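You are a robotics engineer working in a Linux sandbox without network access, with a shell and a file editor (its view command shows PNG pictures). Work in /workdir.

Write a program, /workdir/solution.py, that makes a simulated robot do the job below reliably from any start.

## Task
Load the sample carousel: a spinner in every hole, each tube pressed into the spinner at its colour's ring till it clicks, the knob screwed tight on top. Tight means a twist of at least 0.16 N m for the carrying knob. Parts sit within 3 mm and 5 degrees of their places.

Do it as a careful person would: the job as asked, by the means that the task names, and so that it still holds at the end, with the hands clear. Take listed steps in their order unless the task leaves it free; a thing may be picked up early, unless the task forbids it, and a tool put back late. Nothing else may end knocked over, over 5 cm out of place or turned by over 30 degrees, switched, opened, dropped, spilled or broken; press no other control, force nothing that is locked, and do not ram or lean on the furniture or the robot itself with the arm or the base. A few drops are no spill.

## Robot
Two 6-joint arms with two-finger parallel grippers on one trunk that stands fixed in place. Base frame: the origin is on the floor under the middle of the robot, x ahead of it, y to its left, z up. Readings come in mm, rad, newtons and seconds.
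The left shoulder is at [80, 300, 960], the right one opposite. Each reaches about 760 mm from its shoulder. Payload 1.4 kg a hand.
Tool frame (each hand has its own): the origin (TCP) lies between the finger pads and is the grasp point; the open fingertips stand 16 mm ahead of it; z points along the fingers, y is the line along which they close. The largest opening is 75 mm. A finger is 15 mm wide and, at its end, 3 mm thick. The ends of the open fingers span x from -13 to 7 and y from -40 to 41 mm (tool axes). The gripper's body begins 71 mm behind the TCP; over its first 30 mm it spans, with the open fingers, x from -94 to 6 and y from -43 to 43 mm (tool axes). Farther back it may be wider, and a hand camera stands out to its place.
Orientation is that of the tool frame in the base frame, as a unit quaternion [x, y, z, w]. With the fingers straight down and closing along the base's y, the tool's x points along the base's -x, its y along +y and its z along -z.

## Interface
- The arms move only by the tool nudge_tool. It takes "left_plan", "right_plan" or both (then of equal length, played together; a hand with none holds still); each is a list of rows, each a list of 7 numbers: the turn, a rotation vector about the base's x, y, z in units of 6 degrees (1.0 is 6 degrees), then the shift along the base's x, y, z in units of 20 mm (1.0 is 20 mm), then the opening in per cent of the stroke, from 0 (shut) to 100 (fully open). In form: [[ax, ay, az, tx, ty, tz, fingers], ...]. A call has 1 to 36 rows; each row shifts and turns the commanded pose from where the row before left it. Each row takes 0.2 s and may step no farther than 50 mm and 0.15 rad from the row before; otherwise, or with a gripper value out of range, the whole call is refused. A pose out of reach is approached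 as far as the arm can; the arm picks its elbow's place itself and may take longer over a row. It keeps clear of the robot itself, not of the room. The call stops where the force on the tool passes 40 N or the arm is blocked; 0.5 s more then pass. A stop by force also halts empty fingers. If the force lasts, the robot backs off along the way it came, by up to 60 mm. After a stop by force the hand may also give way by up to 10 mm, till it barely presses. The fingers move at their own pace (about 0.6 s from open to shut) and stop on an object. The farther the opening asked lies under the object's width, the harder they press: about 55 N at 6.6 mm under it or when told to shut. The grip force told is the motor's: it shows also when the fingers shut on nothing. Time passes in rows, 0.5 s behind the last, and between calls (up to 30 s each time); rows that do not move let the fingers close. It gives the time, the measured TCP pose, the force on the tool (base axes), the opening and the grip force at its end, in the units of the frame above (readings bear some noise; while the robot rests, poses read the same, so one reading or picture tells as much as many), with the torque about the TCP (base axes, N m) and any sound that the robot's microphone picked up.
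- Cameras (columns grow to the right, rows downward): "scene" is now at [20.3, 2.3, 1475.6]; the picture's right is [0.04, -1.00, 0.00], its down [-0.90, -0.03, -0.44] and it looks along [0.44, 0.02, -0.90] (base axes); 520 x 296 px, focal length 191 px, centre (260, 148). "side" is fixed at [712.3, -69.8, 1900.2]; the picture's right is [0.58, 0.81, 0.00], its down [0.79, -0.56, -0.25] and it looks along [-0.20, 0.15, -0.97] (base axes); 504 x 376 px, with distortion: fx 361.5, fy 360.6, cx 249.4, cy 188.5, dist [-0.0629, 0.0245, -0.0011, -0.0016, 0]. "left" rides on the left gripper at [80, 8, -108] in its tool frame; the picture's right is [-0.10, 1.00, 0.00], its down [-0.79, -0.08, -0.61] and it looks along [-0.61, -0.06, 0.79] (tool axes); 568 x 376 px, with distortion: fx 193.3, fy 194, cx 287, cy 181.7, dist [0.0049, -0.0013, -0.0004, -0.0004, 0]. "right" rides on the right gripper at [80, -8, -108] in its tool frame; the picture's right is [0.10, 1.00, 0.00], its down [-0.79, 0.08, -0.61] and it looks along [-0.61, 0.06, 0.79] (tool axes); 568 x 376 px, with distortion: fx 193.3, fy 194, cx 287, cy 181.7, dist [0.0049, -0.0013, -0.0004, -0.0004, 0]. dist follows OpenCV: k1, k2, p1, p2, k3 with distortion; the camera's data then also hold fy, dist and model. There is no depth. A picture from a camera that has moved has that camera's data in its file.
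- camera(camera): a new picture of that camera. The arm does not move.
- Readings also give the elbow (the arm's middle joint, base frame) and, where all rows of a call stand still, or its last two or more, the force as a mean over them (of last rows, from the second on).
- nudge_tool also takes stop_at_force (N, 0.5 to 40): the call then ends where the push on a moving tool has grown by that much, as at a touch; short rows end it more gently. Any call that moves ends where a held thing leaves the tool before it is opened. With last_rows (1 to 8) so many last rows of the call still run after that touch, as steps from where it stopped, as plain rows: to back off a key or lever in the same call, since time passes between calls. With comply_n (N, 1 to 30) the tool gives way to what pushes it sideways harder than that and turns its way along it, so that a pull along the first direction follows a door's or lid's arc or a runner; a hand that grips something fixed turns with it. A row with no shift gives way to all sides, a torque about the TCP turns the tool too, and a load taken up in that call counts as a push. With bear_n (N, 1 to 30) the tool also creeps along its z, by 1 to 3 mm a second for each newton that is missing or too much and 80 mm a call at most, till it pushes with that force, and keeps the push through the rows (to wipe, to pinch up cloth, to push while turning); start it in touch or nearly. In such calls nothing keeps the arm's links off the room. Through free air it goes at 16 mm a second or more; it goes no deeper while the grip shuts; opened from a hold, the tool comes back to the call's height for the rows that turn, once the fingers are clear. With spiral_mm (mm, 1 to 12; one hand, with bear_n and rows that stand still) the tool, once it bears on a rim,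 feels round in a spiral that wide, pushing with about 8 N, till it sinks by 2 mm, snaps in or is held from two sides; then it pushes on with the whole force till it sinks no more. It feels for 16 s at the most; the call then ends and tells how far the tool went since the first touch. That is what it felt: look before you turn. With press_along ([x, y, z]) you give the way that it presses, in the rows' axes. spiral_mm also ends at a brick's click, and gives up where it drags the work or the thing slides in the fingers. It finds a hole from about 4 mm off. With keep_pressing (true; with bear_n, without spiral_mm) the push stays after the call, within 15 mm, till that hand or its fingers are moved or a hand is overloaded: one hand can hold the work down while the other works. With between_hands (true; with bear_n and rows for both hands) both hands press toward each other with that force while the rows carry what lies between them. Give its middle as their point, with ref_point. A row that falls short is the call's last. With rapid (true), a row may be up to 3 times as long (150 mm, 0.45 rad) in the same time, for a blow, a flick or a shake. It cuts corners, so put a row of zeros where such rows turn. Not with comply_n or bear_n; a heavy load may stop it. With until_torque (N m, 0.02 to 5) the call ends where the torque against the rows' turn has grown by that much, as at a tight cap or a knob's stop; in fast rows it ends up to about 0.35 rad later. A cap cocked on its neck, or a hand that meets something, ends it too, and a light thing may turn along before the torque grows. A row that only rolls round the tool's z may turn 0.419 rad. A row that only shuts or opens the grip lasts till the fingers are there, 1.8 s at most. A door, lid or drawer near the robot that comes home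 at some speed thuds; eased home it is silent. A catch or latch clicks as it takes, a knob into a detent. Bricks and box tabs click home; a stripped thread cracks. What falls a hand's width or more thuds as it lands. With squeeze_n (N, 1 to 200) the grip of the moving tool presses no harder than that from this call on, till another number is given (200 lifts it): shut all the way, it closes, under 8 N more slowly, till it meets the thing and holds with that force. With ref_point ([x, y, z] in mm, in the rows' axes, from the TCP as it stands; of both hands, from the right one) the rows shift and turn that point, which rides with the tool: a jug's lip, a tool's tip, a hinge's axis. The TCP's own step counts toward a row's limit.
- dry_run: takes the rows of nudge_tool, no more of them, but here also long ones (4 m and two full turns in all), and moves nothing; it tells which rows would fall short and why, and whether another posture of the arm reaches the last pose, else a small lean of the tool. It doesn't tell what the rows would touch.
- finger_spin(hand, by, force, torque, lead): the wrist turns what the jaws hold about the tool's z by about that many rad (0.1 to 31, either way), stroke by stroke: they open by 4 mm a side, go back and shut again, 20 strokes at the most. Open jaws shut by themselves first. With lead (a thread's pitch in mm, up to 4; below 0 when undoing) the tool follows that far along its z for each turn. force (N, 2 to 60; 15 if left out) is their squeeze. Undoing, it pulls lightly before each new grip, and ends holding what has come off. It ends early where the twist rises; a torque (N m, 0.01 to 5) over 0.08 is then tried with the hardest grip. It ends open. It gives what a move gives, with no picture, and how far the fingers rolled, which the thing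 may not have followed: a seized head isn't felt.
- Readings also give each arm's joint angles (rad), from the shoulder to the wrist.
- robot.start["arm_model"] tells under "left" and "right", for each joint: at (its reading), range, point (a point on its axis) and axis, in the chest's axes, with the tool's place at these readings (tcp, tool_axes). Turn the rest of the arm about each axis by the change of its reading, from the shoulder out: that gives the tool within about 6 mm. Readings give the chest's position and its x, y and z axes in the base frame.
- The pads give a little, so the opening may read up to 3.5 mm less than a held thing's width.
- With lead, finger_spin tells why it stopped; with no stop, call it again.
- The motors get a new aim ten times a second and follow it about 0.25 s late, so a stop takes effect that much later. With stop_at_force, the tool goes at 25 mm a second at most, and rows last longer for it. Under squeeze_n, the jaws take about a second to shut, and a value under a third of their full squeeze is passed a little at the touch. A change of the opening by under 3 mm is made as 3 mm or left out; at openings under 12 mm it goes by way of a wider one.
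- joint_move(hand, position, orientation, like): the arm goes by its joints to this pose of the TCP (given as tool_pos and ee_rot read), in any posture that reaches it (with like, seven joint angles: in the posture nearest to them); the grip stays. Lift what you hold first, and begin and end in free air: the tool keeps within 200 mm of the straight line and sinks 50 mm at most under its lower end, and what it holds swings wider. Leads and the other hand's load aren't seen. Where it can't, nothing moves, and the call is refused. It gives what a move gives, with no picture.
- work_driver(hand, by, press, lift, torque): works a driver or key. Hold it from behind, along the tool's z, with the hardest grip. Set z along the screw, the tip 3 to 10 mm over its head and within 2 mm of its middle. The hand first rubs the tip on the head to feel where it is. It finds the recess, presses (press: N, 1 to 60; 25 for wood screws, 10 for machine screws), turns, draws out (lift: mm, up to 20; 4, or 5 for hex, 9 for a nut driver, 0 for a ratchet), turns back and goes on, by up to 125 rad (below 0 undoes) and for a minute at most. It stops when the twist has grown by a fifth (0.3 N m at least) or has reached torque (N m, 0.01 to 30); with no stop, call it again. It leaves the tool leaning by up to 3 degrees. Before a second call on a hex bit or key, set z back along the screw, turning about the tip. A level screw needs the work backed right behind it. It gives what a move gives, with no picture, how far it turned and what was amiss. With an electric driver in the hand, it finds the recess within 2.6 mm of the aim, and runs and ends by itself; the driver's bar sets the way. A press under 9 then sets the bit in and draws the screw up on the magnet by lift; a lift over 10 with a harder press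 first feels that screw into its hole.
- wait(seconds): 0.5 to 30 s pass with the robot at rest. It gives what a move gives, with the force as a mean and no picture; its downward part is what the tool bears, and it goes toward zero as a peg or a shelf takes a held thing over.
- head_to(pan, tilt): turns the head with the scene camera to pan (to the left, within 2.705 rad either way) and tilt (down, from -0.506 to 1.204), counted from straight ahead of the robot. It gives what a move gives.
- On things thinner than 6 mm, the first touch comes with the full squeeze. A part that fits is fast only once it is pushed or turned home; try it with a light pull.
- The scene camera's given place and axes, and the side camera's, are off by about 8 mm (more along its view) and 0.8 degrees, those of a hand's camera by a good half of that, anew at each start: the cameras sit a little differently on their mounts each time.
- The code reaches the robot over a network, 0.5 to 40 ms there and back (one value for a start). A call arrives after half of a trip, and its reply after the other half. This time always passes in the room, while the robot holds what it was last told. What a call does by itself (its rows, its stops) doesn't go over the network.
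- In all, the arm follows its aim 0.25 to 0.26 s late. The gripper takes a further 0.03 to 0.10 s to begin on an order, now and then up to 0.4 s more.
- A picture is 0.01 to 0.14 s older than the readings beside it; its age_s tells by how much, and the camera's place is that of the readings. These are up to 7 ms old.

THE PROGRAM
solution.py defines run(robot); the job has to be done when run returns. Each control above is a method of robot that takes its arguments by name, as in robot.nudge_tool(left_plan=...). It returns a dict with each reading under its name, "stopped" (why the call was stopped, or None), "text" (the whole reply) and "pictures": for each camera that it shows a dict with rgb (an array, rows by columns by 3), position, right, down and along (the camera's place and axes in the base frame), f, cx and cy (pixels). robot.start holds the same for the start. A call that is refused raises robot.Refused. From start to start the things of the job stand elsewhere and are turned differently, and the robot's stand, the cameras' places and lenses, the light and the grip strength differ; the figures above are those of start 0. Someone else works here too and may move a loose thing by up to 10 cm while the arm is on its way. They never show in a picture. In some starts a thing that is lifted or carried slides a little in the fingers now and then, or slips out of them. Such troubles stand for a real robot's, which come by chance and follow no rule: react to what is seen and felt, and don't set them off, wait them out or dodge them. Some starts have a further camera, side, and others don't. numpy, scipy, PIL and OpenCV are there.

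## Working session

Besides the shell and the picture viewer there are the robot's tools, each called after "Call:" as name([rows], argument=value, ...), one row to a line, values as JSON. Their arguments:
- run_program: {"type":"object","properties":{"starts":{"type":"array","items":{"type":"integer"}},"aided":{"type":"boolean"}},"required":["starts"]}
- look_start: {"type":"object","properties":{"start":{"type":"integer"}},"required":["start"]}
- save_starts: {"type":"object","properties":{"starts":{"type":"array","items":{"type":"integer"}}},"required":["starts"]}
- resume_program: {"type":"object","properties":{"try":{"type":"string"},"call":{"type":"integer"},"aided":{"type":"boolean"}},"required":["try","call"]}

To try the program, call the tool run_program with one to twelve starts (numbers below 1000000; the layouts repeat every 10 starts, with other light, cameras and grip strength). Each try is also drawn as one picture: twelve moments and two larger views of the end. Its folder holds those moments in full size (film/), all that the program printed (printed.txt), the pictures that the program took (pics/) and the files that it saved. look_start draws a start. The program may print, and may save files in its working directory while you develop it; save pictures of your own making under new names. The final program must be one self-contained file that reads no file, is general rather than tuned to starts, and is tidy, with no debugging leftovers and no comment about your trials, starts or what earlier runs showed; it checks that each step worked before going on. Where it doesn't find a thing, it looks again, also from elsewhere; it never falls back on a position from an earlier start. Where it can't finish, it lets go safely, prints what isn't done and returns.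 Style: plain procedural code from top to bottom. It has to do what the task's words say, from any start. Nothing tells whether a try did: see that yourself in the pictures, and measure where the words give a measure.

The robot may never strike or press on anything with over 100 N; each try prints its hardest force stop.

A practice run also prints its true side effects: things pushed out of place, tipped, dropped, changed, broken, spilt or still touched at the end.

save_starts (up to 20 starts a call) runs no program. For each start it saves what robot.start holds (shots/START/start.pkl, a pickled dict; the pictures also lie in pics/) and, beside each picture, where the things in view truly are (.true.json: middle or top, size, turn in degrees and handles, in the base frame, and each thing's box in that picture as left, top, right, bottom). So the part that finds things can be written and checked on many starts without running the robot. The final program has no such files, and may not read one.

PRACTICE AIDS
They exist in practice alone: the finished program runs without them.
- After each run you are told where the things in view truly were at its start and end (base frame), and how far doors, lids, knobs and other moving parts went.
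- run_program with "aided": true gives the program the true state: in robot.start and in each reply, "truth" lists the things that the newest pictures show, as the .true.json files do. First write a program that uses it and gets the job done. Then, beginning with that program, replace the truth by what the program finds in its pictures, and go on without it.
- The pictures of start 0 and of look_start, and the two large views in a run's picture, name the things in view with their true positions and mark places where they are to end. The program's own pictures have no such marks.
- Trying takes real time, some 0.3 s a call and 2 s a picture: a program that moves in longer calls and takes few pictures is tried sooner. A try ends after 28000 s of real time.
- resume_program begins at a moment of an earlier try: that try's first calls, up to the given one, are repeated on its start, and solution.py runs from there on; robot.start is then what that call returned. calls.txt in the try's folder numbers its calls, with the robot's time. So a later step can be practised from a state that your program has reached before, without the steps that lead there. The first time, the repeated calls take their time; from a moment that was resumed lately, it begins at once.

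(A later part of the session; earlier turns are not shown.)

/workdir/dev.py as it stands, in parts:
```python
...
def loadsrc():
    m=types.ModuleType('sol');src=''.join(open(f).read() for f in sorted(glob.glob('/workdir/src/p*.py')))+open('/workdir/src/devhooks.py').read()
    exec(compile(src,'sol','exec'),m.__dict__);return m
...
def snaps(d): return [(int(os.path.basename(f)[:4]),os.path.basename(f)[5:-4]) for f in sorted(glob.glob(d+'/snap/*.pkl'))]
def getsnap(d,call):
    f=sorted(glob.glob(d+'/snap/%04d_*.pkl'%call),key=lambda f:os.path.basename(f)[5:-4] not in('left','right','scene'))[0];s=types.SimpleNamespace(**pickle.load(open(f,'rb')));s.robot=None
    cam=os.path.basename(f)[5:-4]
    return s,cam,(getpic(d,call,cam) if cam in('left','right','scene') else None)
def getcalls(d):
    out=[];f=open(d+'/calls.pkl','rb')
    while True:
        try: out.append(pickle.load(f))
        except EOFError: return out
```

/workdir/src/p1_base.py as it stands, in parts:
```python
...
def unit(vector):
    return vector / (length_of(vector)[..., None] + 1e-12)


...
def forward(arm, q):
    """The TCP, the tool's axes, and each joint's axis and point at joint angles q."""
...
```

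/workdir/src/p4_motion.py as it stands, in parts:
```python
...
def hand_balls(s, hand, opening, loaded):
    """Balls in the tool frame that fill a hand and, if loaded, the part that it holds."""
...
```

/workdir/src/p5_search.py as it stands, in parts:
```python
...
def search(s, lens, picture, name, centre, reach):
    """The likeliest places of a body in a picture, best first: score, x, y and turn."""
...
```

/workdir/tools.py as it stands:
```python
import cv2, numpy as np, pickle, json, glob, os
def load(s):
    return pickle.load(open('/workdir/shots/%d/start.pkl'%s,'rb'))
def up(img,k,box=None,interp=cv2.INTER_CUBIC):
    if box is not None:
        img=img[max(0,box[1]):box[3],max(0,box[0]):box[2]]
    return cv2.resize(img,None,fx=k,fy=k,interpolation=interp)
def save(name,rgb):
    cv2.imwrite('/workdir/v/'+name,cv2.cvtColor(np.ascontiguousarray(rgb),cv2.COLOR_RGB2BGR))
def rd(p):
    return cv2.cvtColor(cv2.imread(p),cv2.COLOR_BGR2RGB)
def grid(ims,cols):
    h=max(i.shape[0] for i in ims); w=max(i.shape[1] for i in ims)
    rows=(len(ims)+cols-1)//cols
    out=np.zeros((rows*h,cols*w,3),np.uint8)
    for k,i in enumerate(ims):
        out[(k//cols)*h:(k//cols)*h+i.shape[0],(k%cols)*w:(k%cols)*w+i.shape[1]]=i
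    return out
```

View /workdir/v/t40.png

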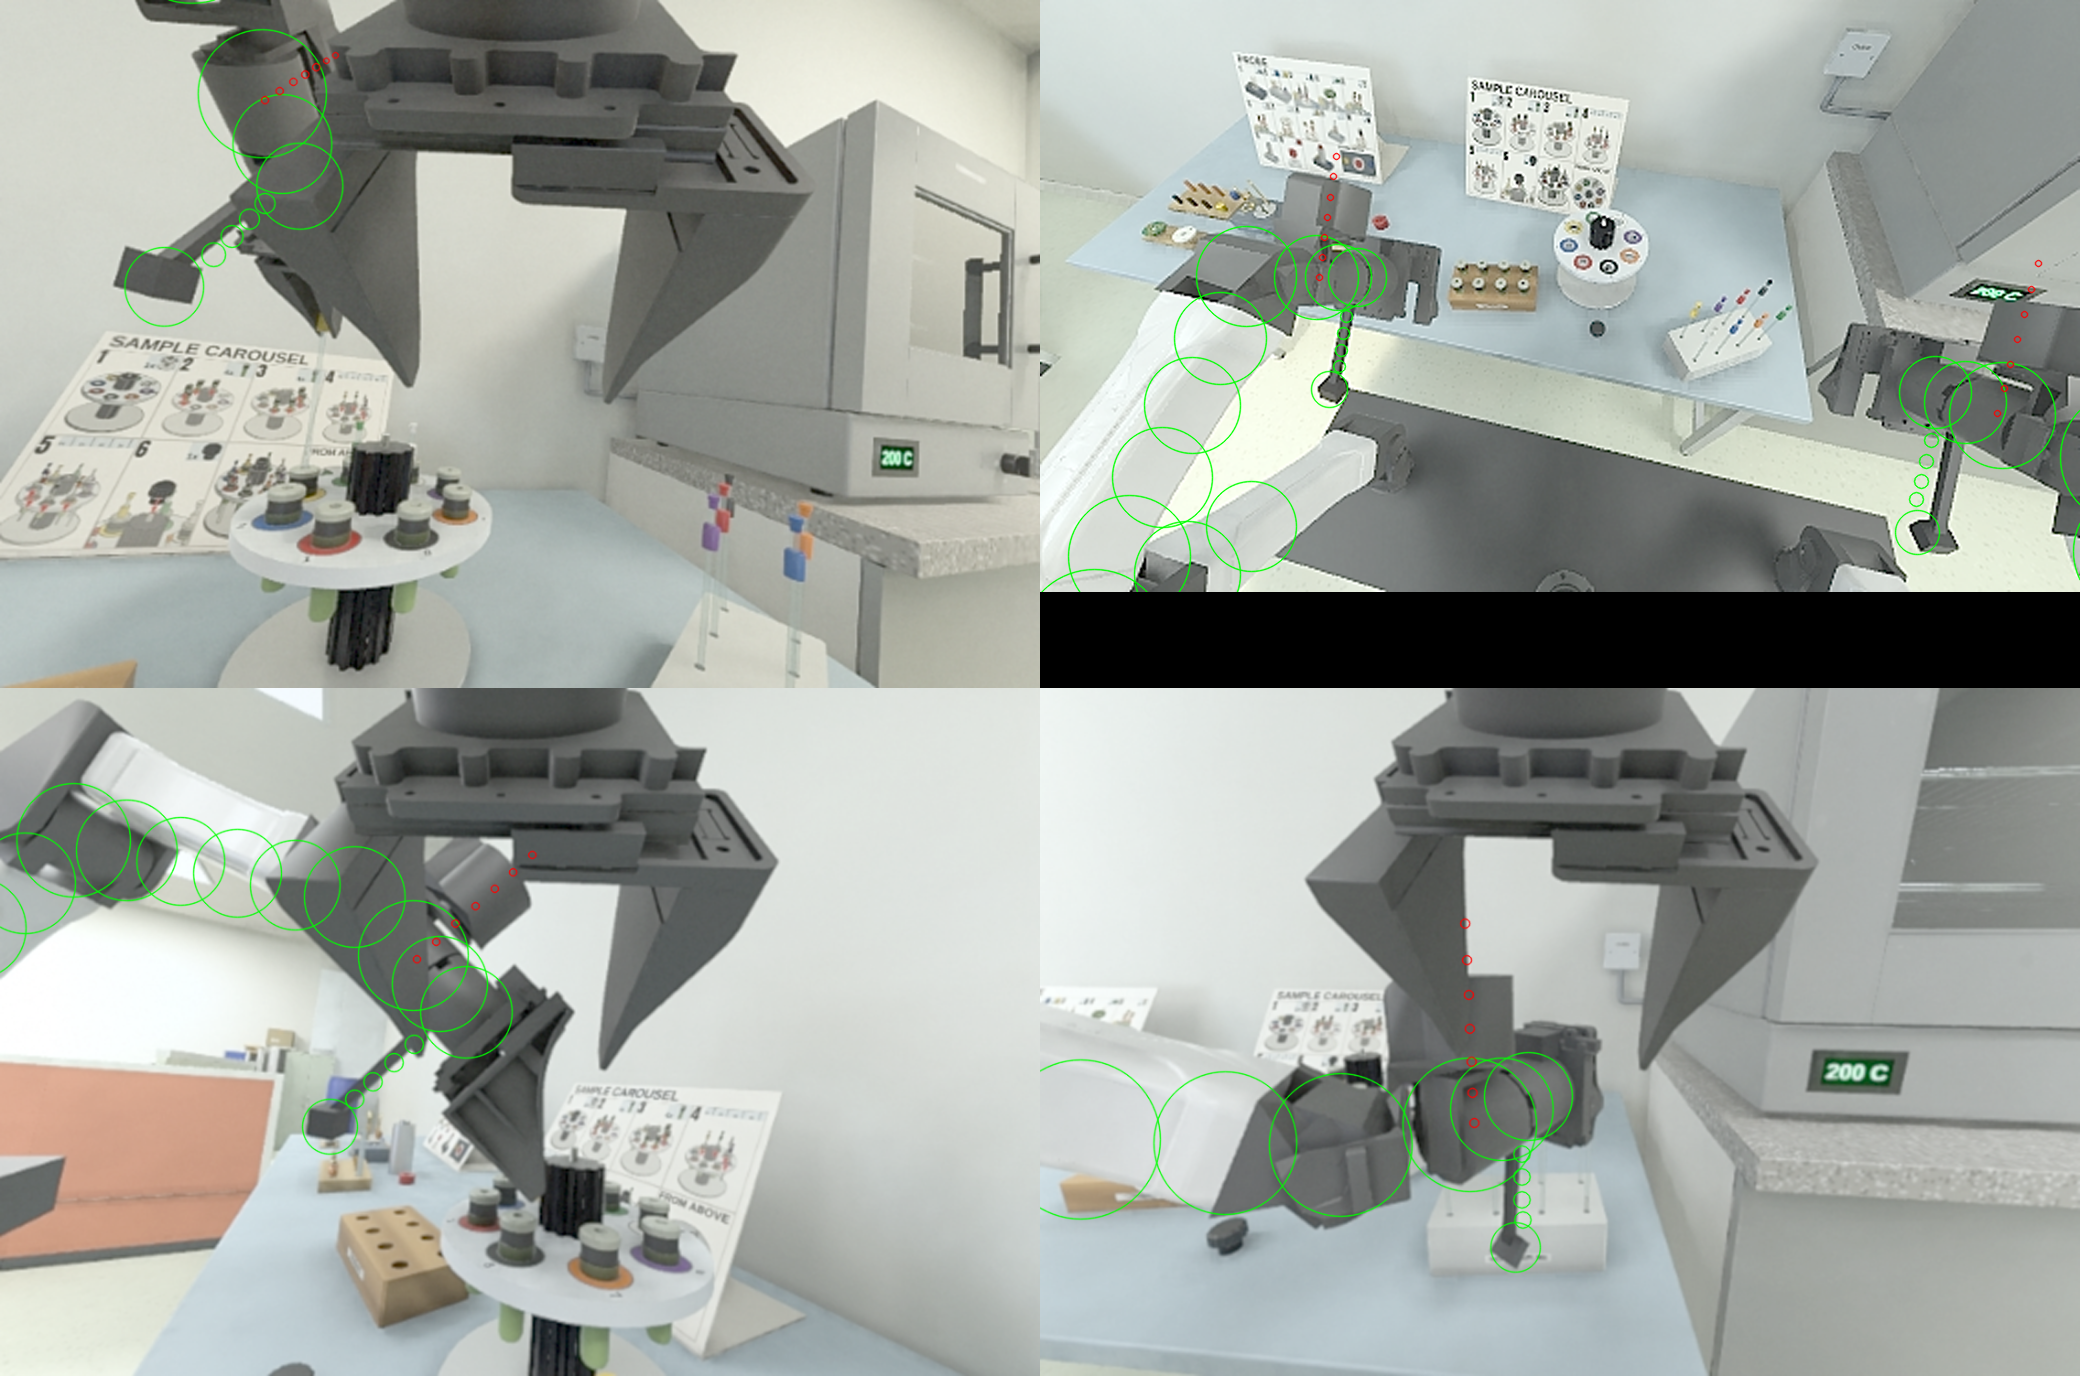

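```bash
cd /workdir && cat src/p3_vision.py
```

```text
# ---------------------------------------------------------------- cameras

def lens_of(picture):
    return SimpleNamespace(
        at=np.array(picture["position"], float),
        axes=nearest_rotation([picture[k] for k in ("right", "down", "along")]).T,
        focal=np.array([picture["f"], picture.get("fy", picture["f"])], float),
        centre=np.array([picture["cx"], picture["cy"]], float),
        dist=np.array(picture.get("dist", np.zeros(5)), float),
        size=np.array(picture["rgb"].shape[1::-1]))


def hand_lens(s, hand, picture, known=None):
    """A hand's camera where it truly is, with its twist per unit of each unknown."""
    arm, lens = s.arms[hand], lens_of(picture)
    x = lambda key: s.x[s.index[hand, key]]
    tcp, rot, twist = pose(s, hand, known)
    seat = rot @ arm.eye_axes
    lens.at = tcp + rot @ arm.eye + seat @ x("mount shift")
    lens.axes = seat @ turn(x("mount turn"))
    lens.focal *= 1 + x("zoom")
    lens.twist = twist.copy()
    lens.twist[:, s.index[hand, "mount shift"]] = shifts(seat.T)
    lens.twist[:, s.index[hand, "mount turn"]] = spins(seat.T, lens.at)
    return lens


def project(lens, points):
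    c = (points - lens.at) @ lens.axes
    depth = np.maximum(c[..., 2], 1.0)
    x, y = c[..., 0] / depth, c[..., 1] / depth
    k1, k2, p1, p2 = lens.dist[:4]
    x, y = np.clip(x, -2.5, 2.5), np.clip(y, -2.5, 2.5)
    r = x * x + y * y
    grow = 1 + k1 * r + k2 * r * r
    bent = np.stack([x * grow + 2 * p1 * x * y + p2 * (r + 2 * x * x),
                     y * grow + p1 * (r + 2 * y * y) + 2 * p2 * x * y], -1)
    return np.where(c[..., 2:] > 1, bent * lens.focal + lens.centre, -999.0)


def in_picture(lens, pixels, margin=3):
    return ((pixels >= margin) & (pixels <= lens.size - 1 - margin)).all(-1)


def sample(image, pixels):
    """The image at a 2-D array of pixel positions."""
    return cv2.remap(image, pixels.astype(np.float32), None, cv2.INTER_LINEAR,
                     borderMode=cv2.BORDER_REPLICATE)


# ---------------------------------------------------------------- drawing the estimate

def box_corners(low, high):
    return np.array([(x, y, z) for x in (low[0], high[0]) for y in (low[1], high[1])
                     for z in (low[2], high[2])], float)


def faces_of(corners):
    return np.unique(ConvexHull(corners).equations.round(4), axis=0)


FINGER_FACES = faces_of(FINGER) - [0, 0, 0, 1.0]
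PALM_FACES = [faces_of(box_corners((-94, -45, -90), (7, 45, -55))),
              faces_of(box_corners((-76, -31, -250), (-12, 31, -90)))]


def moved_faces(faces, origin, rot):
    normals = faces[:, :3] @ rot.T
    return np.column_stack([normals, faces[:, 3] - normals @ origin])


def draw_scene(s, known, names=None, hands=HANDS):
    """Bodies (by default all that have been found) as cylinders and convex solids in the base frame."""
    rows, owners, solids = [], [], []
    for name in sorted(bodies(s)) if names is None else names:
        origin, rot, _ = pose(s, name, known)
        shape = np.array(CYLINDERS[kind_of(name)])
        rows.append(np.column_stack([origin + shape[:, :3] @ rot.T, np.tile(rot[:, 2], (len(shape), 1)),
                                     shape[:, 3] - shape[:, 2], shape[:, 4:]]))
        owners += [name] * len(shape)
        if name in BLOCKS:
            length, width, height, side, top = BLOCKS[name]
            faces = np.column_stack([np.vstack([np.eye(3), -np.eye(3)]),
                                     [-length, -width, -height, -length, -width, 0]])
            solids.append((moved_faces(faces, origin, rot), side, top))
    for hand in hands:
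        origin, rot, _ = pose(s, hand, known)
        for sign in (1, -1):
            pad = origin + rot[:, 1] * sign * s.arms[hand].opening / 2
            solids.append((moved_faces(FINGER_FACES, pad, rot * [1, sign, 1]), GRIPPER, GRIPPER))
        solids += [(moved_faces(faces, origin, rot), GRIPPER, GRIPPER) for faces in PALM_FACES]
    rows = np.vstack(rows) if rows else np.zeros((0, 15))
    return SimpleNamespace(foot=rows[:, :3], axis=rows[:, 3:6], length=rows[:, 6], radius=rows[:, 7],
                           side=rows[:, 8:11], top=rows[:, 11:14], trust=rows[:, 14],
                           owners=np.array(owners), solids=solids)


def cast(scene, eye, targets):
    """Distance to, and colour of, the first thing on each ray from the eye toward a target."""
    rays = unit(targets - eye)
    depth = np.full(len(rays), np.inf)
    colour = np.where(rays[:, 2:] < -0.2, BENCH, WALL).astype(float)
    with np.errstate(divide="ignore", invalid="ignore"):
        if len(scene.foot):
            middle = scene.foot + scene.axis * scene.length[:, None] / 2 - eye
            bound = (middle ** 2).sum(1) - scene.radius ** 2 - scene.length ** 2 / 4
            ray, k = np.nonzero(rays @ middle.T >= np.sqrt(np.maximum(bound, 0)) - 1e9 * (bound < 0))
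            off = eye - scene.foot
            height = (off * scene.axis).sum(1)
            across = off - height[:, None] * scene.axis
            along = (rays[ray] * scene.axis[k]).sum(1)
            a, b = 1 - along ** 2, (rays[ray] * across[k]).sum(1)
            root = np.sqrt(b * b - a * ((across ** 2).sum(1) - scene.radius ** 2)[k])
            low, high = -height[k] / along, (scene.length - height)[k] / along
            wall, cap = (-b - root) / a, np.minimum(low, high)
            enter = np.maximum(wall, cap)
            hit = np.nonzero((enter > 0) & (enter <= np.minimum((root - b) / a, np.maximum(low, high))))[0]
            hit = hit[np.argsort(-enter[hit])]
            depth[ray[hit]] = enter[hit]
            side = scene.side[k[hit]]
            end = np.where(along[hit, None] < 0, scene.top[k[hit]], 0.7 * side)
            colour[ray[hit]] = np.where((cap > wall)[hit, None], end, side)
        for faces, side, top in scene.solids:
            slope = rays @ faces[:, :3].T
            reach = -(faces[:, :3] @ eye + faces[:, 3]) / slope
            entries = np.where(slope < 0, reach, -np.inf)
            enter = entries.max(1)
            hit = (enter > 0) & (enter < np.where(slope > 0, reach, np.inf).min(1)) & (enter < depth)
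            depth[hit] = enter[hit]
            colour[hit] = np.where(faces[entries[hit].argmax(1), 2:3] > 0.9, top, side)
    return depth, colour


def line_points(lens, a, b, spacing):
    count = int(np.linalg.norm(b - a) * lens.focal[0] / np.linalg.norm((a + b) / 2 - lens.at) / spacing)
    count = min(max(count, 2), 40)
    return a + (b - a) * ((np.arange(count) + 0.5) / count)[:, None], np.tile(unit(b - a), (count, 1))


def outline(s, scene, lens, names, known, spacing=2.5):
    """Points on the bodies' visible edges, each with the colour step expected across it.

    Between a pale thing and the wall or a white tube, the light decides which side is the brighter.
    """
    pieces = []
    for k in np.nonzero(np.isin(scene.owners, names) & (scene.trust > 0))[0]:
        foot, axis, length, radius = scene.foot[k], scene.axis[k], scene.length[k], scene.radius[k]
        off = lens.at - foot
        toward = off - (off @ axis) * axis
        distance = np.linalg.norm(toward)
        toward, beside = toward / distance, np.cross(axis, toward / distance)
        count = int(np.clip(2 * np.pi * radius * lens.focal[0] / np.linalg.norm(off) / spacing, 8, 120))
        angle = (np.arange(count)[:, None] + 0.5) * 2 * np.pi / count
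        ring = foot + radius * (np.cos(angle) * toward + np.sin(angle) * beside)
        tangents = np.cos(angle) * beside - np.sin(angle) * toward
        lines = [(ring + length * axis, tangents)]
        if length > 1:
            lines.append((ring, tangents))
            near = min(radius / distance, 1)
            for sign in (1, -1):
                a = foot + radius * (near * toward + sign * np.sqrt(1 - near ** 2) * beside)
                lines.append(line_points(lens, a, a + length * axis, spacing))
        pieces += [(*line, scene.owners[k], scene.trust[k]) for line in lines]
    for name in set(names) & set(BLOCKS):
        origin, rot, _ = pose(s, name, known)
        length, width, height = BLOCKS[name][:3]
        corners = origin + box_corners((-length, -width, 0), (length, width, height)) @ rot.T
        pieces += [(*line_points(lens, corners[a], corners[b], 1.5 * spacing), name, 1.0)
                   for a, b in ((0, 1), (2, 3), (4, 5), (6, 7), (1, 3), (5, 7), (1, 5), (3, 7))]
    if not pieces:
        return None
    points, tangents = (np.vstack([piece[k] for piece in pieces]) for k in (0, 1))
    owners, trust = (np.concatenate([[piece[k]] * len(piece[0]) for piece in pieces]) for k in (2, 3))
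    keep = in_picture(lens, project(lens, points))
    points, tangents, owners, trust = points[keep], tangents[keep], owners[keep], trust[keep]
    distance = np.linalg.norm(points - lens.at, axis=1)
    across = unit(np.cross(points - lens.at, tangents))
    pixel = across * (distance / lens.focal[0])[:, None]
    steps = np.array([-1.2, -0.1, 0, 0.1, 1.2])[:, None, None]
    depth, colour = cast(scene, lens.at, (points + steps * pixel).reshape(-1, 3))
    depth, colour = depth.reshape(5, -1), colour.reshape(5, -1, 3)
    contrast = colour[3] - colour[1]
    size = np.linalg.norm(contrast, axis=1)
    veiled = ((colour == GRIPPER).all(2) & (depth < distance)).any(0)
    sides = colour[[1, 3]]
    either = (sides > 115).all((0, 2)) & ((sides == WALL).all(2).any(0) | (owners == "white tube"))
    keep = ((depth[2] > distance - 0.7) & ~veiled & (size > np.where(either, 1, 25))
            & (((colour[4] - colour[0]) * contrast).sum(1) > 0.5 * size ** 2))
    contrast[either] = 25
    return SimpleNamespace(points=points[keep], across=across[keep], tangents=tangents[keep], either=either[keep],
                           contrast=contrast[keep], owners=owners[keep], trust=trust[keep])


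def finger_outline(s, hand, lens, known):
    origin, rot, _ = pose(s, hand, known)
    points, tangents, across = [], [], []
    for sign in (1, -1):
        frame = rot * [1, sign, 1]
        pad = origin + frame[:, 1] * s.arms[hand].opening / 2
        for a, b, out in FINGER_OUTLINE:
            p, t = line_points(lens, pad + frame @ a, pad + frame @ b, 2.0)
            side = unit(np.cross(p - lens.at, t))
            points.append(p)
            tangents.append(t)
            across.append(side * np.sign(side @ frame @ out)[:, None])
    points = np.vstack(points)
    return SimpleNamespace(points=points, across=np.vstack(across), tangents=np.vstack(tangents),
                           contrast=np.full(points.shape, 55.0), owners=np.array([hand] * len(points)),
                           trust=np.ones(len(points)), either=np.zeros(len(points), bool))


def joined(*groups):
    groups = [vars(g) for g in groups if g is not None and len(g.points)]
    if groups:
        return SimpleNamespace(**{key: np.concatenate([g[key] for g in groups]) for key in groups[0]})


# ---------------------------------------------------------------- fitting edges

def linearise(lens, edges):
    """Add each edge point's pixel, its normal there, and its shift per unit twist and zoom."""
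    p = edges.points
    edges.pixels = project(lens, p)
    slope = np.stack([project(lens, p + 0.01 * e) - edges.pixels for e in np.eye(3)], -1) / 0.01
    along = unit(np.einsum("nij,nj->ni", slope, edges.tangents))
    normal = np.column_stack([-along[:, 1], along[:, 0]])
    edges.normals = normal * np.sign(np.einsum("ni,nij,nj->n", normal, slope, edges.across))[:, None]
    pull = np.einsum("ni,nij->nj", edges.normals, slope)
    edges.rows = np.column_stack([np.cross(p, pull), pull,
                                  ((edges.pixels - lens.centre) * edges.normals).sum(1)])


def best_shift(image, edges, chosen, reach):
    """The shift of the picture, within reach pixels, that lays the chosen edges on it best."""
    chosen = chosen[::max(1, len(chosen) // 150)]
    stride = 1 if reach < 8 else 1.5
    steps = np.arange(-reach, reach + 0.1, stride)
    grid = np.stack(np.meshgrid(steps, steps), -1).reshape(-1, 2)
    at, normals = edges.pixels[chosen] + grid[:, None], edges.normals[chosen]
    contrast = edges.contrast[chosen]
    step = ((sample(image, at + 1.2 * normals) - sample(image, at - 1.2 * normals)) * contrast).sum(2)
    step = np.where(edges.either[chosen], np.abs(step), step)
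    score = np.clip(step / (contrast ** 2).sum(1), -0.2, 0.5).mean(1)
    return grid[np.argmax(score * (1 - 0.15 * (grid ** 2).sum(1) / reach ** 2))]


def find_edges(image, edges, guess, reach):
    """How far along its normal each edge truly lies, and how clearly it shows (0 to 1)."""
    steps = np.arange(-reach - 0.75, reach + 0.76, 0.5)
    at = edges.pixels[:, None] + (guess[:, None] + steps)[..., None] * edges.normals[:, None]
    profile = np.einsum("nkc,nc->nk", sample(image, at), unit(edges.contrast))
    slope, steps = (profile[:, 3:] - profile[:, :-3]) / 1.5, steps[:-3] + 0.75
    slope[edges.either] = np.abs(slope[edges.either])
    best = np.argmax(slope * (1 - 0.4 * (steps / reach) ** 2), 1)
    row, k = np.arange(len(best)), np.clip(best, 1, len(steps) - 2)
    before, peak, after = slope[row, k - 1], slope[row, k], slope[row, k + 1]
    fine = np.clip((before - after) / np.minimum(before - 2 * peak + after, -1e-6), -2, 2) / 4
    clear = (k == best) & (peak > 3) & (peak > 0.06 * np.linalg.norm(edges.contrast, axis=1))
    return guess + steps[k] + fine, clear * np.minimum(peak / 20, 1)


EDGE_NOISE = 1.0


def body_maps(s, hand, lens, names, known):
    """For each body, its twist against the camera, and the zoom, per unit of each unknown."""
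    zoom = np.zeros(len(s.x))
    zoom[s.index[hand, "zoom"]] = 1
    return {name: np.vstack([pose(s, name, known)[2] - lens.twist, zoom]) for name in names}


def solve_edges(s, mean, firmness, maps, edges, offsets, weights, scales):
    """Move the estimate so that the edges meet their measured offsets, ignoring strays."""
    groups = {name: np.nonzero(edges.owners == name)[0] for name in maps}
    rest, step = offsets - edges.guess, np.zeros(len(s.x))
    for scale in scales:
        weight = weights / (1 + (rest / scale) ** 2) ** 2 / EDGE_NOISE ** 2
        information, pull = firmness.copy(), firmness @ (mean - s.x)
        for name, i in groups.items():
            weighted = edges.rows[i].T * weight[i]
            information += maps[name].T @ (weighted @ edges.rows[i]) @ maps[name]
            pull += maps[name].T @ (weighted @ offsets[i])
        step = np.linalg.solve(information, pull)
        for name, i in groups.items():
            rest[i] = offsets[i] - edges.rows[i] @ (maps[name] @ step)
    s.x = s.x + step
    return information, rest


def fit_picture(s, hand, picture, names, reaches=(3, 3, 2, 1.5), offset=0):
    """Refine the estimate by one hand picture, from an offset on, seeking edges within each reach in turn.

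    Returns, for each body, the share of its expected edges that were found, and their number.
    """
    image = cv2.GaussianBlur(picture["rgb"].astype(np.float32), (0, 0), 0.6)
    mean, firmness = s.x.copy(), np.linalg.inv(s.cov)
    information, cov, result, s.x = firmness, s.cov, {}, s.x + offset
    for stage, reach in enumerate(reaches):
        known = {}
        lens = hand_lens(s, hand, picture, known)
        edges = joined(outline(s, draw_scene(s, known), lens, names, known),
                       finger_outline(s, hand, lens, known) if hand in names else None)
        if edges is None:
            break
        linearise(lens, edges)
        maps = body_maps(s, hand, lens, sorted(set(edges.owners)), known)
        edges.guess = np.zeros(len(edges.points))
        if stage < 2:
            doubt = np.zeros(len(edges.points))
            for name, m in maps.items():
                rows = edges.rows[edges.owners == name]
                doubt[edges.owners == name] = np.sqrt(((rows @ (m @ cov @ m.T)) * rows).sum(1))
            groups = {name: root_of(s, name) if stage == 0 else name for name in maps}
            groups = np.array([groups[name] for name in edges.owners])
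            for group in set(groups):
                i = np.nonzero(groups == group)[0]
                wide = min(3.5 * np.percentile(doubt[i], 80), 24)
                if wide > 2.5 and len(i) >= 12:
                    edges.guess[i] = edges.normals[i] @ best_shift(image, edges, i, np.ceil(wide))
        offsets, clear = find_edges(image, edges, edges.guess, reach)
        information, rest = solve_edges(s, mean, firmness, maps, edges, offsets, clear * edges.trust,
                                        reach * np.array([1, 0.6, 0.45]))
        cov = np.linalg.inv(information)
        matched = (clear > 0) & (np.abs(rest) < 0.8)
        expected = {name: matched[(edges.owners == name) & (matched | ~edges.either)] for name in maps}
        result = {name: (found.mean(), len(found)) for name, found in expected.items() if len(found)}
    s.cov = (cov + cov.T) / 2
    s.shown = (edges, rest, matched) if result else None  #DEV
    return result


def band_evidence(strip, step):
    """How much each place in a strip looks like the middle of a band as wide as the glass (0 to 1)."""
    channels = np.stack([strip.mean(2) / 2.5, (strip[..., 1] + strip[..., 2]) / 2 - strip[..., 0]], -1)
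    middle, beside = (cv2.blur(channels, (int(width / step) | 1, 5)) for width in (2 * GLASS_RADIUS, 3))
    left, right = (middle - np.roll(beside, sign * round((GLASS_RADIUS + 1.5) / step), 1) for sign in (1, -1))
    above, below = np.maximum(np.minimum(left, right), 0), np.maximum(np.minimum(-left, -right), 0)
    clutter = cv2.dilate(np.maximum(length_of(left), length_of(right)), np.ones((1, int(6 / step) | 1)))
    teal = above[..., 1]
    return np.hypot(above[..., 0] + below[..., 0], teal) / (clutter + 1.5) * np.minimum(0.6 + teal / 6, 1)


def fit_glass(s, hand, picture, name):
    """Refine the estimate by a tube's glass, a faint teal band; tells how many mm of it were seen."""
    known, step, reach = {}, 0.25, 20
    lens = hand_lens(s, hand, picture, known)
    origin, rot, _ = pose(s, name, known)
    points = origin + np.outer(np.arange(136) + 2, rot[:, 2])
    across = unit(np.cross(points - lens.at, rot[:, 2]))
    offsets = np.arange(-reach - 8, reach + 8.1, step)
    pixels = project(lens, points[:, None] + offsets[:, None] * across[:, None])
    visible = (in_picture(lens, pixels[:, len(offsets) // 2], 6)
               & (cast(draw_scene(s, known), lens.at, points)[0] > length_of(points - lens.at) - 4))
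    if visible.sum() < 25:
        return 0
    evidence = band_evidence(sample(picture["rgb"].astype(np.float32), pixels), step) * visible[:, None]
    edges = SimpleNamespace(points=points[4::8], across=across[4::8], tangents=np.tile(rot[:, 2], (17, 1)),
                            owners=np.array([name] * 17), guess=np.zeros(17))
    linearise(lens, edges)
    scale = (np.diff(pixels[4::8], axis=1)[:, len(offsets) // 2] * edges.normals).sum(1) / step
    maps = body_maps(s, hand, lens, [name], known)
    ends = np.nonzero(visible[4::8])[0][[0, -1]]
    moves = edges.rows[ends] @ maps[name] / scale[ends, None]
    lines = np.column_stack(combinations(*[np.arange(-reach, reach + 0.1, 0.5)] * 2))
    surprise = (lines @ np.linalg.inv(moves @ s.cov @ moves.T + 0.1 * np.eye(2)) * lines).sum(1)
    share = np.clip((np.arange(17) - ends[0]) / (ends[1] - ends[0]), 0, 1)
    columns = np.round((lines[:, :1] + np.diff(lines) * share - offsets[0]) / step).astype(int)
    evidence = evidence.reshape(17, 8, -1).mean(1)
    best = columns[np.argmax(evidence[np.arange(17), columns].sum(1) - 0.5 * np.log1p(surprise / 2))]
    window = best[:, None] + np.arange(-5, 6)
    near = evidence[np.arange(17)[:, None], window]
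    weights = np.maximum(near - 0.6 * near.max(1, keepdims=True), 0) + 1e-9
    found = (weights * offsets[window]).sum(1) / weights.sum(1) * scale
    clear = near.max(1) * (near.max(1) > 0.12)
    edges.guess = offsets[best] * scale
    if clear.sum() > 1.2:
        information, rest = solve_edges(s, s.x.copy(), np.linalg.inv(s.cov), maps, edges, found, 16 * clear,
                                        [1.5, 0.8, 0.6, 0.6])
        s.cov = np.linalg.inv(information)
        s.glass = evidence, offsets, found / scale, clear, rest  #DEV
        return 8 * int(((clear > 0) & (np.abs(rest) < 0.6)).sum())
    return 0
```

```bash
cd /workdir && cp -r src src_bak4 && cat > t41.py <<'EOF'
from dev import *
M=loadsrc()
def balls(s,h,q,op):
    b=M.hand_balls(s,h,op,False)
    tcp,rot,axes,points=M.forward(s.arms[h],q)
    wc=tcp+rot@M.WRIST_CENTRE
    sh,el,wr=points[1:4]
    w=M.unit(wr-el);corner=el+14*w+58*np.cross(w,axes[1])
    motor=wc+62*np.cross(M.unit(wc-wr),axes[1])
    c=[el,el+.2*(sh-el),el+.4*(sh-el),corner]+[corner+t*(wr-corner) for t in (.2,.4,.6,.8,1)]+[motor]
    r=[48,42,42,48,40,36,36,36,40,52]
    return np.vstack([tcp+b[:,:3]@rot.T,c]),np.r_[b[:,3],r]
def name(i): return 'finger' if i<32 else 'body' if i<44 else 'wrist' if i<47 else 'cam' if i<52 else ['elbow','up','up','corner','fore','fore','fore','fore','j4','motor'][i-52]
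ok=[]
for d in sorted(glob.glob('runs/*/')):
    if not os.path.exists(d+'log.txt') or not os.path.exists(d+'calls.pkl'): continue
    S=[c for c,t in snaps(d)]
    if not S: continue
    try: s=getsnap(d,S[0])[0]; s.arms['left'].eye
    except Exception: continue
    last=-99;best=(999,)
    for c in getcalls(d):
        if c[1]!='nudge_tool': continue
        r=c[3]
        bad='would meet the other arm' in r['text']
        if not bad and int(d[5:8])<22: continue
        q={h:np.array(r[h+'_joint angles'])[M.JOINTS] for h in M.HANDS}
        B={h:balls(s,h,q[h],r[h+'_opening']) for h in M.HANDS}
        G=M.cdist(B['left'][0],B['right'][0])-B['left'][1][:,None]-B['right'][1]
        i,j=np.unravel_index(G.argmin(),G.shape)
        if bad:
            if c[0]-last>15: print(d,c[0],'BAD gap %.0f'%G.min(),name(i),name(j))
            last=c[0]
        elif c[0]-last>15: best=min(best,(round(G.min()),c[0],name(i),name(j)))
    if best[0]<999: ok.append((best,d))
for o in sorted(ok)[:24]: print(o)
EOF
python t41.py
```

```text
runs/008_start0/ 20 BAD gap -28 motor motor
runs/014_start0/ 58 BAD gap 5 motor finger
runs/022_start31/ 339 BAD gap -4 motor finger
runs/022_start32/ 717 BAD gap 20 motor fore
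runs/022_start33/ 407 BAD gap -9 motor j4
runs/022_start46/ 160 BAD gap -8 fore motor
runs/025_start51/ 333 BAD gap -7 motor finger
runs/025_start58/ 450 BAD gap 34 fore motor
((-10, 329, 'motor', 'finger'), 'runs/025_start51/')
((-8, 130, 'fore', 'motor'), 'runs/022_start46/')
((-7, 331, 'motor', 'finger'), 'runs/022_start31/')
((-6, 167, 'fore', 'motor'), 'runs/022_start36/')
((-5, 332, 'motor', 'fore'), 'runs/022_start32/')
((-5, 656, 'motor', 'motor'), 'runs/025_start56/')
((-4, 397, 'motor', 'j4'), 'runs/022_start33/')
((-3, 398, 'motor', 'finger'), 'runs/022_start35/')
((4, 399, 'motor', 'motor'), 'runs/025_start61/')
((7, 652, 'motor', 'j4'), 'runs/025_start66/')
((10, 86, 'finger', 'motor'), 'runs/024_start36/')
((12, 663, 'motor', 'j4'), 'runs/025_start50/')
((14, 623, 'fore', 'motor'), 'runs/022_start39/')
((15, 788, 'motor', 'fore'), 'runs/022_start34/')
((20, 565, 'motor', 'motor'), 'runs/025_start53/')
((28, 442, 'fore', 'motor'), 'runs/025_start58/')
((33, 420, 'j4', 'motor'), 'runs/022_start38/')
((42, 207, 'motor', 'finger'), 'runs/025_start52/')
((44, 123, 'j4', 'finger'), 'runs/022_start30/')
((44, 813, 'motor', 'cam'), 'runs/025_start57/')
((45, 47, 'body', 'finger'), 'runs/025_start54/')
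((48, 581, 'motor', 'finger'), 'runs/025_start59/')
((50, 84, 'body', 'finger'), 'runs/022_start41/')
((51, 122, 'cam', 'finger'), 'runs/024_start39/')
```

```bash
cd /workdir && python - <<'EOF'
import re
t=open('t41.py').read()
t=t.replace("+[motor]","+[motor]+[el+t*(wr-el) for t in (.2,.4,.6)]").replace("40,52]","40,52,42,36,36]").replace("'motor']","'motor','low','low','low']")
open('t41.py','w').write(t)
EOF
python t41.py | head -14; awk -F'[][ ]' '$2>=1030' runs/025_start56/log.txt | grep -E "STROKE|piece|SETBACK|TIGHTEN|recognise|MISSING" | cut -c1-210 | head -70
```

```text
runs/008_start0/ 20 BAD gap -28 motor motor
runs/014_start0/ 58 BAD gap 5 motor finger
runs/022_start31/ 339 BAD gap -4 motor finger
runs/022_start32/ 717 BAD gap 11 motor low
runs/022_start33/ 407 BAD gap -9 motor j4
runs/022_start46/ 160 BAD gap -8 fore motor
runs/025_start51/ 333 BAD gap -7 motor finger
runs/025_start58/ 450 BAD gap 24 low motor
((-10, 329, 'motor', 'finger'), 'runs/025_start51/')
((-8, 130, 'fore', 'motor'), 'runs/022_start46/')
((-7, 331, 'motor', 'finger'), 'runs/022_start31/')
((-6, 167, 'fore', 'motor'), 'runs/022_start36/')
((-5, 332, 'motor', 'fore'), 'runs/022_start32/')
((-5, 656, 'motor', 'motor'), 'runs/025_start56/')
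[1035 3232s] piece [-0.09, 0.1, 0.03] F [3.3, -3.1, -1.3] open 35.00 short [-0.67 -0.17 -0.01] [ 0.07 -0.15  0.52 -0.7  -0.02 -0.44]
[1036 3239s] piece [-0.05, 0.04, 0.09] F [4.4, -2.7, -1.8] open 35.00 short [-1.7  -0.13  0.56] [ 0.12 -0.33  0.29  0.23  0.13  0.01]
[1037 3245s] piece [-0.06, 0.13, 0.05] F [7.0, -4.5, -2.4] open 35.00 short [-1.45  0.67  0.26] [-0.01 -0.36  0.31  0.29 -0.09 -0.1 ]
[1038 3251s] piece [-0.1, 0.1, 0.1] F [-0.6, -1.7, 0.2] open 35.00 short [-1.33  1.63  1.66] [-0.31 -0.38  0.13  0.47 -0.99 -0.34]
[1039 3257s] piece [-0.23, 0.17, 0.06] F [-2.7, -0.5, -0.5] open 35.00 short [-0.81  1.75  2.71] [-0.3  -0.24  0.    0.16 -0.93 -0.27]
[1040 3264s] piece [-0.01, 0.12, 0.05] F [0.2, -2.2, 0.3] open 35.00 short [-1.14  1.5   1.3 ] [-0.09 -1.31  2.32 -1.26  0.17 -0.08]
[1042 3268s] STROKE height 1.29 torque 0.05 carousel [628.65  22.32 160.57]
[1048 3290s] piece [-0.05, 0.09, 0.05] F [2.9, -4.3, -0.5] open 35.00 short [ 0.09  0.41 -0.33] [-0.09 -0.09  0.13  0.05 -0.3  -0.04]
[1049 3297s] piece [-0.03, 0.12, 0.07] F [5.5, -3.4, -0.6] open 35.00 short [-0.33  0.67 -0.24] [ 0.01 -0.06 -0.07  0.4   0.2   0.03]
[1050 3304s] piece [-0.16, -0.02, 0.08] F [3.8, -2.8, -1.8] open 35.00 short [-0.2   0.77  1.05] [-0.12 -0.2   0.23 -0.17 -0.27 -0.11]
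[1051 3310s] piece [-0.02, 0.1, 0.11] F [-2.0, 0.1, 0.6] open 35.00 short [-0.63  0.83  1.17] [-0.1  -0.26  0.16  0.13 -0.25 -0.16]
[1052 3316s] piece [-0.02, 0.04, 0.08] F [-3.6, -0.6, -0.5] open 35.00 short [-0.27  0.81  1.08] [-0.11 -0.09 -0.19  0.49 -0.32 -0.3 ]
[1053 3322s] piece [-0.16, 0.28, -0.02] F [-3.7, -3.0, 0.5] open 35.00 short [-0.54  1.45  0.08] [-0.1  -0.23  0.14  0.71  0.04 -0.81]
[1055 3327s] STROKE height 0.90 torque -0.02 carousel [628.82  22.33 160.61]
[1060 3347s] piece [-0.04, 0.08, 0.1] F [3.0, -3.3, 0.0] open 34.60 short [-0.63 -0.61 -0.48] [ 0.12  0.01  0.29 -0.54  0.12 -0.38]
[1061 3353s] piece [0.02, 0.06, 0.08] F [4.9, -3.9, -1.6] open 34.60 short [-1.12  0.05 -1.22] [ 0.11 -0.05 -0.06  0.61  0.28  0.12]
[1062 3359s] piece [-0.05, 0.01, 0.07] F [4.6, -2.5, -0.9] open 34.60 short [-1.13  0.57 -1.55] [ 0.04 -0.12  0.17  0.38  0.17 -0.06]
[1063 3365s] piece [-0.03, 0.05, 0.07] F [-2.1, -0.6, 0.2] open 34.60 short [-1.09  0.32  0.52] [-0.11 -0.18 -0.07  0.59 -0.55 -0.31]
[1064 3371s] piece [-0.06, 0.01, 0.07] F [-3.5, -0.2, -0.4] open 34.60 short [-0.9   0.54  0.34] [-0.17  0.14 -0.58  1.   -0.88 -0.57]
[1065 3377s] piece [-0.11, 0.18, 0.04] F [-5.3, -2.7, -0.3] open 34.60 short [-1.68  0.6  -1.04] [-0.03 -0.45  0.97 -0.1  -0.14 -0.31]
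[1067 3381s] STROKE height 0.51 torque 0.04 carousel [628.64  22.28 160.59]
[1072 3402s] piece [0.02, 0.13, 0.11] F [3.8, -2.5, -0.5] open 34.60 short [-0.59 -0.14 -0.99] [ 0.04 -0.04  0.33 -0.35 -0.01 -0.11]
[1073 3409s] piece [0.0, 0.03, 0.04] F [3.9, -2.8, -1.2] open 34.60 short [-1.35 -0.62 -0.59] [ 0.09 -0.16 -0.02  0.67 -0.    0.33]
[1074 3415s] piece [-0.04, 0.03, 0.08] F [6.7, -3.2, -1.9] open 34.60 short [-1.19  0.4  -0.83] [-0.04 -0.18  0.11  0.51 -0.15  0.18]
[1075 3420s] piece [-0.01, 0.02, 0.06] F [-2.1, -0.6, 0.0] open 34.60 short [-1.91  0.14  0.43] [-0.2  -0.2  -0.05  0.66 -1.03  0.02]
[1076 3425s] piece [-0.12, -0.03, 0.16] F [-3.8, -0.2, -0.4] open 34.60 short [-0.83  0.74  1.16] [-0.16 -0.06 -0.21  0.48 -0.61 -0.08]
[1077 3431s] piece [-0.04, 0.22, 0.2] F [-1.5, -1.7, 1.6] open 34.60 short [-1.36  0.49  0.06] [-0.03 -0.61  1.18 -0.42 -0.27 -0.87]
[1079 3436s] STROKE height 0.06 torque 0.20 carousel [628.62  22.13 160.63]
[1087 3459s] piece [-0.26, 0.02, 0.36] F [1.0, -3.2, 0.3] open 34.60 short [ 2.37  0.52 -0.25] [-0.45 -0.05 -0.22  0.38 -1.8  -1.49]
[1089 3464s] STROKE height -0.19 torque 0.36 carousel [628.79  22.22 160.56]
[1091 3467s] look left blackT:0.08/97 blueT:0.45/44 carousel:0.04/196 knob:0.29/59 orangeT:0.18/116 purpleT:0.02/42 redT:0.11/110 S1:0.75/24 S2:0.38/139 S3:0.27/245 S4:0.03/36 S5:0.31/106 S7:0.39/147 S8:0.10/60
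[1091 3467s] SETBACK tighten_knob () the carousel is not where it was 
[1093 3473s] recognise left carousel [  0.32 664.79  14.22   2.36] shares [0.07 0.07 0.07] of 633.00
[1093 3473s] recognise left carousel [  0.31 732.79  74.22   0.79] shares [0.14 0.15 0.14] of 527.00
[1093 3474s] recognise left carousel [  0.3  732.79  74.22   0.1 ] shares [0.08 0.08 0.11] of 639.00
[1094 3478s] recognise right carousel [  0.68 620.79  18.22   2.72] shares [0.68 0.68 0.68] of 394.00
[1094 3479s] TIGHTEN right 78.00 114.00
[1105 3512s] piece [-0.05, 0.09, 0.32] F [5.8, 0.5, 0.2] open 34.60 short [ 1.44 -0.42 -1.14] [ 0.08  0.03 -0.13  0.42  0.91  0.27]
[1107 3517s] STROKE height 0.37 torque 0.32 carousel [624.74  19.71 154.57]
[1113 3535s] piece [-0.03, -0.13, 0.4] F [3.9, -1.7, -0.5] open 34.60 short [ 1.7   1.46 -0.41] [ 0.35 -0.03  0.12 -0.3   1.72  1.17]
[1115 3540s] STROKE height 0.01 torque 0.40 carousel [621.16  18.54 153.03]
```

```bash
cd /workdir && for n in 50 53 56 57 58 59 61 66; do echo "== $n $(grep TIGHTEN runs/025_start$n/log.txt | cut -c1-60 | tr '\n' ' ')"; grep -E "STROKE|piece" runs/025_start$n/log.txt | python -c "
import sys,re
out=[];cur=[]
for l in sys.stdin:
    if 'piece' in l: cur.append(re.search(r'piece \[[^,]*, [^,]*, ([^\]]*)\]',l).group(1))
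    else: out.append('   '+' '.join(cur)+'  | '+l.split('STROKE')[1].strip()); cur=[]
print(len(out),'strokes');print('\n'.join(out[-4:]))"; done
```

```text
== 50 [891 2689s] TIGHTEN left 78.00 132.00 
18 strokes
   0.04 0.06 0.09 0.07 0.07 0.07 0.05  | height 1.12 torque 0.05 carousel [578.65  15.7  156.4 ]
   0.05 0.06 0.05 0.06 0.09 0.12 0.04  | height 0.75 torque 0.04 carousel [578.65  15.8  156.4 ]
   0.42  | height 0.09 torque 0.42 carousel [578.79  15.74 156.31]
   0.62  | height 0.16 torque 0.62 carousel [577.65  16.01 155.92]
== 53 [827 2595s] TIGHTEN left 66.00 129.00 
19 strokes
   0.07 0.11 0.06 0.12 0.13 0.05 0.06  | height 1.41 torque 0.06 carousel [570.76  77.26 153.67]
   0.07 0.09 0.1 0.06 0.11 0.04 0.14  | height 0.86 torque 0.14 carousel [570.84  76.02 155.06]
   0.31  | height 0.41 torque 0.31 carousel [570.61  75.01 155.18]
   0.63  | height 0.33 torque 0.63 carousel [570.69  74.87 155.17]
== 56 [886 2623s] TIGHTEN left 78.00 114.00 [1094 3479s] TIGHTEN right 78.00 114.00 
23 strokes
   0.11 0.04 0.08 0.06 0.16 0.2  | height 0.06 torque 0.20 carousel [628.62  22.13 160.63]
   0.36  | height -0.19 torque 0.36 carousel [628.79  22.22 160.56]
   0.32  | height 0.37 torque 0.32 carousel [624.74  19.71 154.57]
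   0.4  | height 0.01 torque 0.40 carousel [621.16  18.54 153.03]
== 57 [839 2539s] TIGHTEN left 78.00 126.00 
18 strokes
   0.07 0.08 0.1 0.07 0.07 0.06 -0.02  | height 1.24 torque -0.02 carousel [604.8   34.33 160.88]
   0.08 0.09 0.06 0.05 0.08 0.09 0.03  | height 0.86 torque 0.03 carousel [604.72  34.27 160.86]
   0.06 0.11 0.08 0.09 0.15 0.29 0.38  | height 0.42 torque 0.38 carousel [604.88  34.31 160.86]
   0.46  | height -0.18 torque 0.46 carousel [604.35  35.61 159.73]
== 58 [842 2617s] TIGHTEN left 72.00 129.00 
19 strokes
   0.05 0.06 0.06 0.1 0.06 0.08 0.09  | height 1.65 torque 0.09 carousel [589.    61.58 158.03]
   0.08 0.06 0.1 0.08 0.09 0.08 0.07  | height 1.19 torque 0.07 carousel [588.89  61.39 158.07]
   0.07 0.07 0.09 0.16 0.32  | height 0.79 torque 0.32 carousel [588.73  61.27 158.07]
   0.38  | height 0.49 torque 0.38 carousel [588.69  61.13 158.04]
== 59 [786 2441s] TIGHTEN left 54.00 132.00 
17 strokes
   0.06 0.08 0.1 0.09 0.08 0.11 0.04  | height 1.91 torque 0.04 carousel [368.59 435.12 199.54]
   0.1 0.1 0.06 0.09 0.09 0.09 0.07  | height 1.42 torque 0.07 carousel [368.6  435.41 199.55]
   0.06 0.08 0.07 0.14 0.34  | height 0.98 torque 0.34 carousel [368.58 435.48 199.54]
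   0.81  | height 0.65 torque 0.81 carousel [368.54 435.75 199.57]
== 61 [866 2678s] TIGHTEN left 78.00 120.00 
20 strokes
   0.06 0.11 0.1 0.12 0.1 0.01  | height 0.99 torque 0.01 carousel [629.29  35.61 159.35]
   0.1 0.09 0.09 0.09 0.15 0.21  | height 0.62 torque 0.21 carousel [629.36  35.6  159.33]
   0.49  | height 0.11 torque 0.49 carousel [629.32  35.68 159.3 ]
   0.44  | height 0.25 torque 0.44 carousel [627.73  36.22 158.91]
== 66 [843 2555s] TIGHTEN right 78.00 114.00 [851 2577s] TIGHTEN left 78.00 114.00 
22 strokes
   0.09 0.07 0.09 0.13 0.11 0.02  | height 1.14 torque 0.02 carousel [627.79  14.81 160.07]
   0.07 0.06 0.06 0.09 0.08 0.04  | height 0.82 torque 0.04 carousel [627.68  14.71 160.03]
   0.08 0.06 0.05 0.14 0.34  | height 0.43 torque 0.34 carousel [627.71  14.43 159.99]
   0.59  | height -0.03 torque 0.59 carousel [627.81  14.28 160.03]
```

```bash
cd /workdir && for n in 50 51 52 53 56 57 58 59 61 66; do echo "== $n"; python - $n <<'EOF'
import sys,re
L=open('runs/025_start%s/log.txt'%sys.argv[1]).read().split('\n')
out=[];cur=None
for l in L:
    m=re.match(r'\[(\d+) ',l)
    if not m: continue
    if ' PLAN ' in l:
        w=l.split(' PLAN ')[1]
        cur=dict(t=re.sub(r'spinner \d|tube|to |cost |tilt |depth.*|\.00','',w).replace('  ',' ').strip(),e=0,lu=0,p=[],c=int(m.group(1)));out.append(cur)
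    elif cur is None: continue
    elif ' ENTER ' in l: cur['e']+=1
    elif 'line up' in l: cur['lu']+=1
    elif ' push ' in l: cur['p'].append(l.split(' push ')[1].split()[0][:2])
    elif 'SEATED' in l: cur['s']=re.search(r'\[([^\]]*)\] \[',l.split('SEATED')[1]).group(1).split()
for o in out:
    s=o.get('s');best=max((float(s[0])*(float(s[1])>20),float(s[2])*(float(s[3])>20))) if s else -1
    flag=o['e']>1 or o['lu']>6 or best<.6 or len(o['p'])>2 or float(re.search(r'(left|right) ([\d.inf]+)',o['t']).group(2))>2
    if flag: print('  ',o['c'],o['t'],'enter',o['e'],'lineups',o['lu'],'push',','.join(o['p']),'seen',s)
EOF
done
```

```text
== 50
   311 green 3 right 2.45 72 enter 1 lineups 8 push 11 seen ['0.94', '32.', '0.83', '46.']
   447 yellow 2 left 0.46 54 enter 1 lineups 10 push 11,14 seen ['0.98', '65.', '0.95', '38.']
   536 purple 5 right 0.99 57 enter 1 lineups 12 push 11 seen ['1.', '29.', '0.9', '67.']
== 51
   71 4 left 4.26 63 enter 1 lineups 4 push  seen ['0.', '0.', '0.8', '69.']
   322 green 3 left 3.65 90 enter 0 lineups 0 push  seen None
== 52
   312 white 4 right 1.62 87 enter 1 lineups 6 push  seen ['1.', '19.', '1.', '19.']
== 53
   285 green 3 left 0.93 69 enter 1 lineups 5 push 11,14 seen ['0.52', '65.', '0.49', '35.']
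   509 blue 1 right 0.57 69 enter 1 lineups 8 push 11 seen ['0.93', '29.', '0.86', '65.']
   647 red 0 right 0.47 57 enter 1 lineups 7 push 11,14 seen ['0.88', '25.', '0.81', '64.']
== 56
   313 white 4 right 1.63 84 enter 1 lineups 7 push 11 seen ['1.', '22.', '1.', '19.']
   432 purple 5 right 2.54 81 enter 1 lineups 4 push 11 seen ['1.', '14.', '0.87', '84.']
   551 orange 6 right 0.47 57 enter 1 lineups 7 push 11 seen ['0.97', '30.', '0.91', '68.']
   677 black 7 right 0.46 54 enter 1 lineups 9 push 11,14 seen ['0.97', '31.', '0.61', '67.']
   759 red 0 right 0.47 57 enter 1 lineups 11 push 11 seen ['0.89', '28.', '0.91', '65.']
== 57
   303 green 3 right 2.94 84 enter 1 lineups 5 push 11 seen ['1.', '32.', '0.', '0.']
   483 purple 5 right 0.95 66 enter 1 lineups 8 push 11 seen ['1.', '32.', '0.93', '72.']
   558 blue 1 right 0.52 69 enter 1 lineups 7 push 11,14 seen ['0.61', '38.', '0.76', '75.']
   735 black 7 right 0.46 51 enter 1 lineups 7 push 11,14 seen ['0.97', '31.', '0.42', '69.']
== 58
   268 7 left 0.32 51 enter 1 lineups 2 push  seen ['0.58', '124.', '0.58', '83.']
   297 green 3 right 3.12 84 enter 1 lineups 5 push 11 seen ['0.97', '32.', '0.', '0.']
   602 orange 6 right 0.46 54 enter 1 lineups 7 push 11,14 seen ['0.84', '31.', '0.84', '64.']
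   738 black 7 right 0.46 51 enter 1 lineups 7 push 11 seen ['0.94', '32.', '0.59', '63.']
   803 knob None left 0.17 51 enter 2 lineups 2 push  seen ['0.64', '83.', '0.89', '47.']
== 59
   316 7 left 0.32 48 enter 1 lineups 2 push  seen ['0.57', '129.', '0.58', '88.']
   650 red 0 left 0.46 48 enter 1 lineups 6 push 11,14,17 seen ['0.4', '58.', '0.55', '31.']
   711 black 7 left 0.46 51 enter 1 lineups 3 push 11,14,17 seen ['0.91', '54.', '0.57', '28.']
== 61
   64 4 left 3.66 63 enter 1 lineups 6 push  seen ['0.', '0.', '0.83', '64.']
   314 green 3 right 7.19 90 enter 1 lineups 4 push 11 seen ['0.94', '32.', '0.', '0.']
   367 white 4 left 2.31 78 enter 1 lineups 5 push 11 seen ['1.', '28.', '1.', '22.']
   495 purple 5 right 1.42 69 enter 1 lineups 10 push 11 seen ['1.', '32.', '0.86', '64.']
== 66
   411 purple 5 right 2.51 81 enter 1 lineups 6 push 11,14 seen ['0.79', '14.', '0.71', '78.']
   524 orange 6 right 0.47 57 enter 1 lineups 8 push 11 seen ['0.97', '30.', '0.9', '60.']
   599 blue 1 right 0.52 69 enter 1 lineups 8 push 11,14 seen ['0.97', '32.', '0.8', '65.']
```

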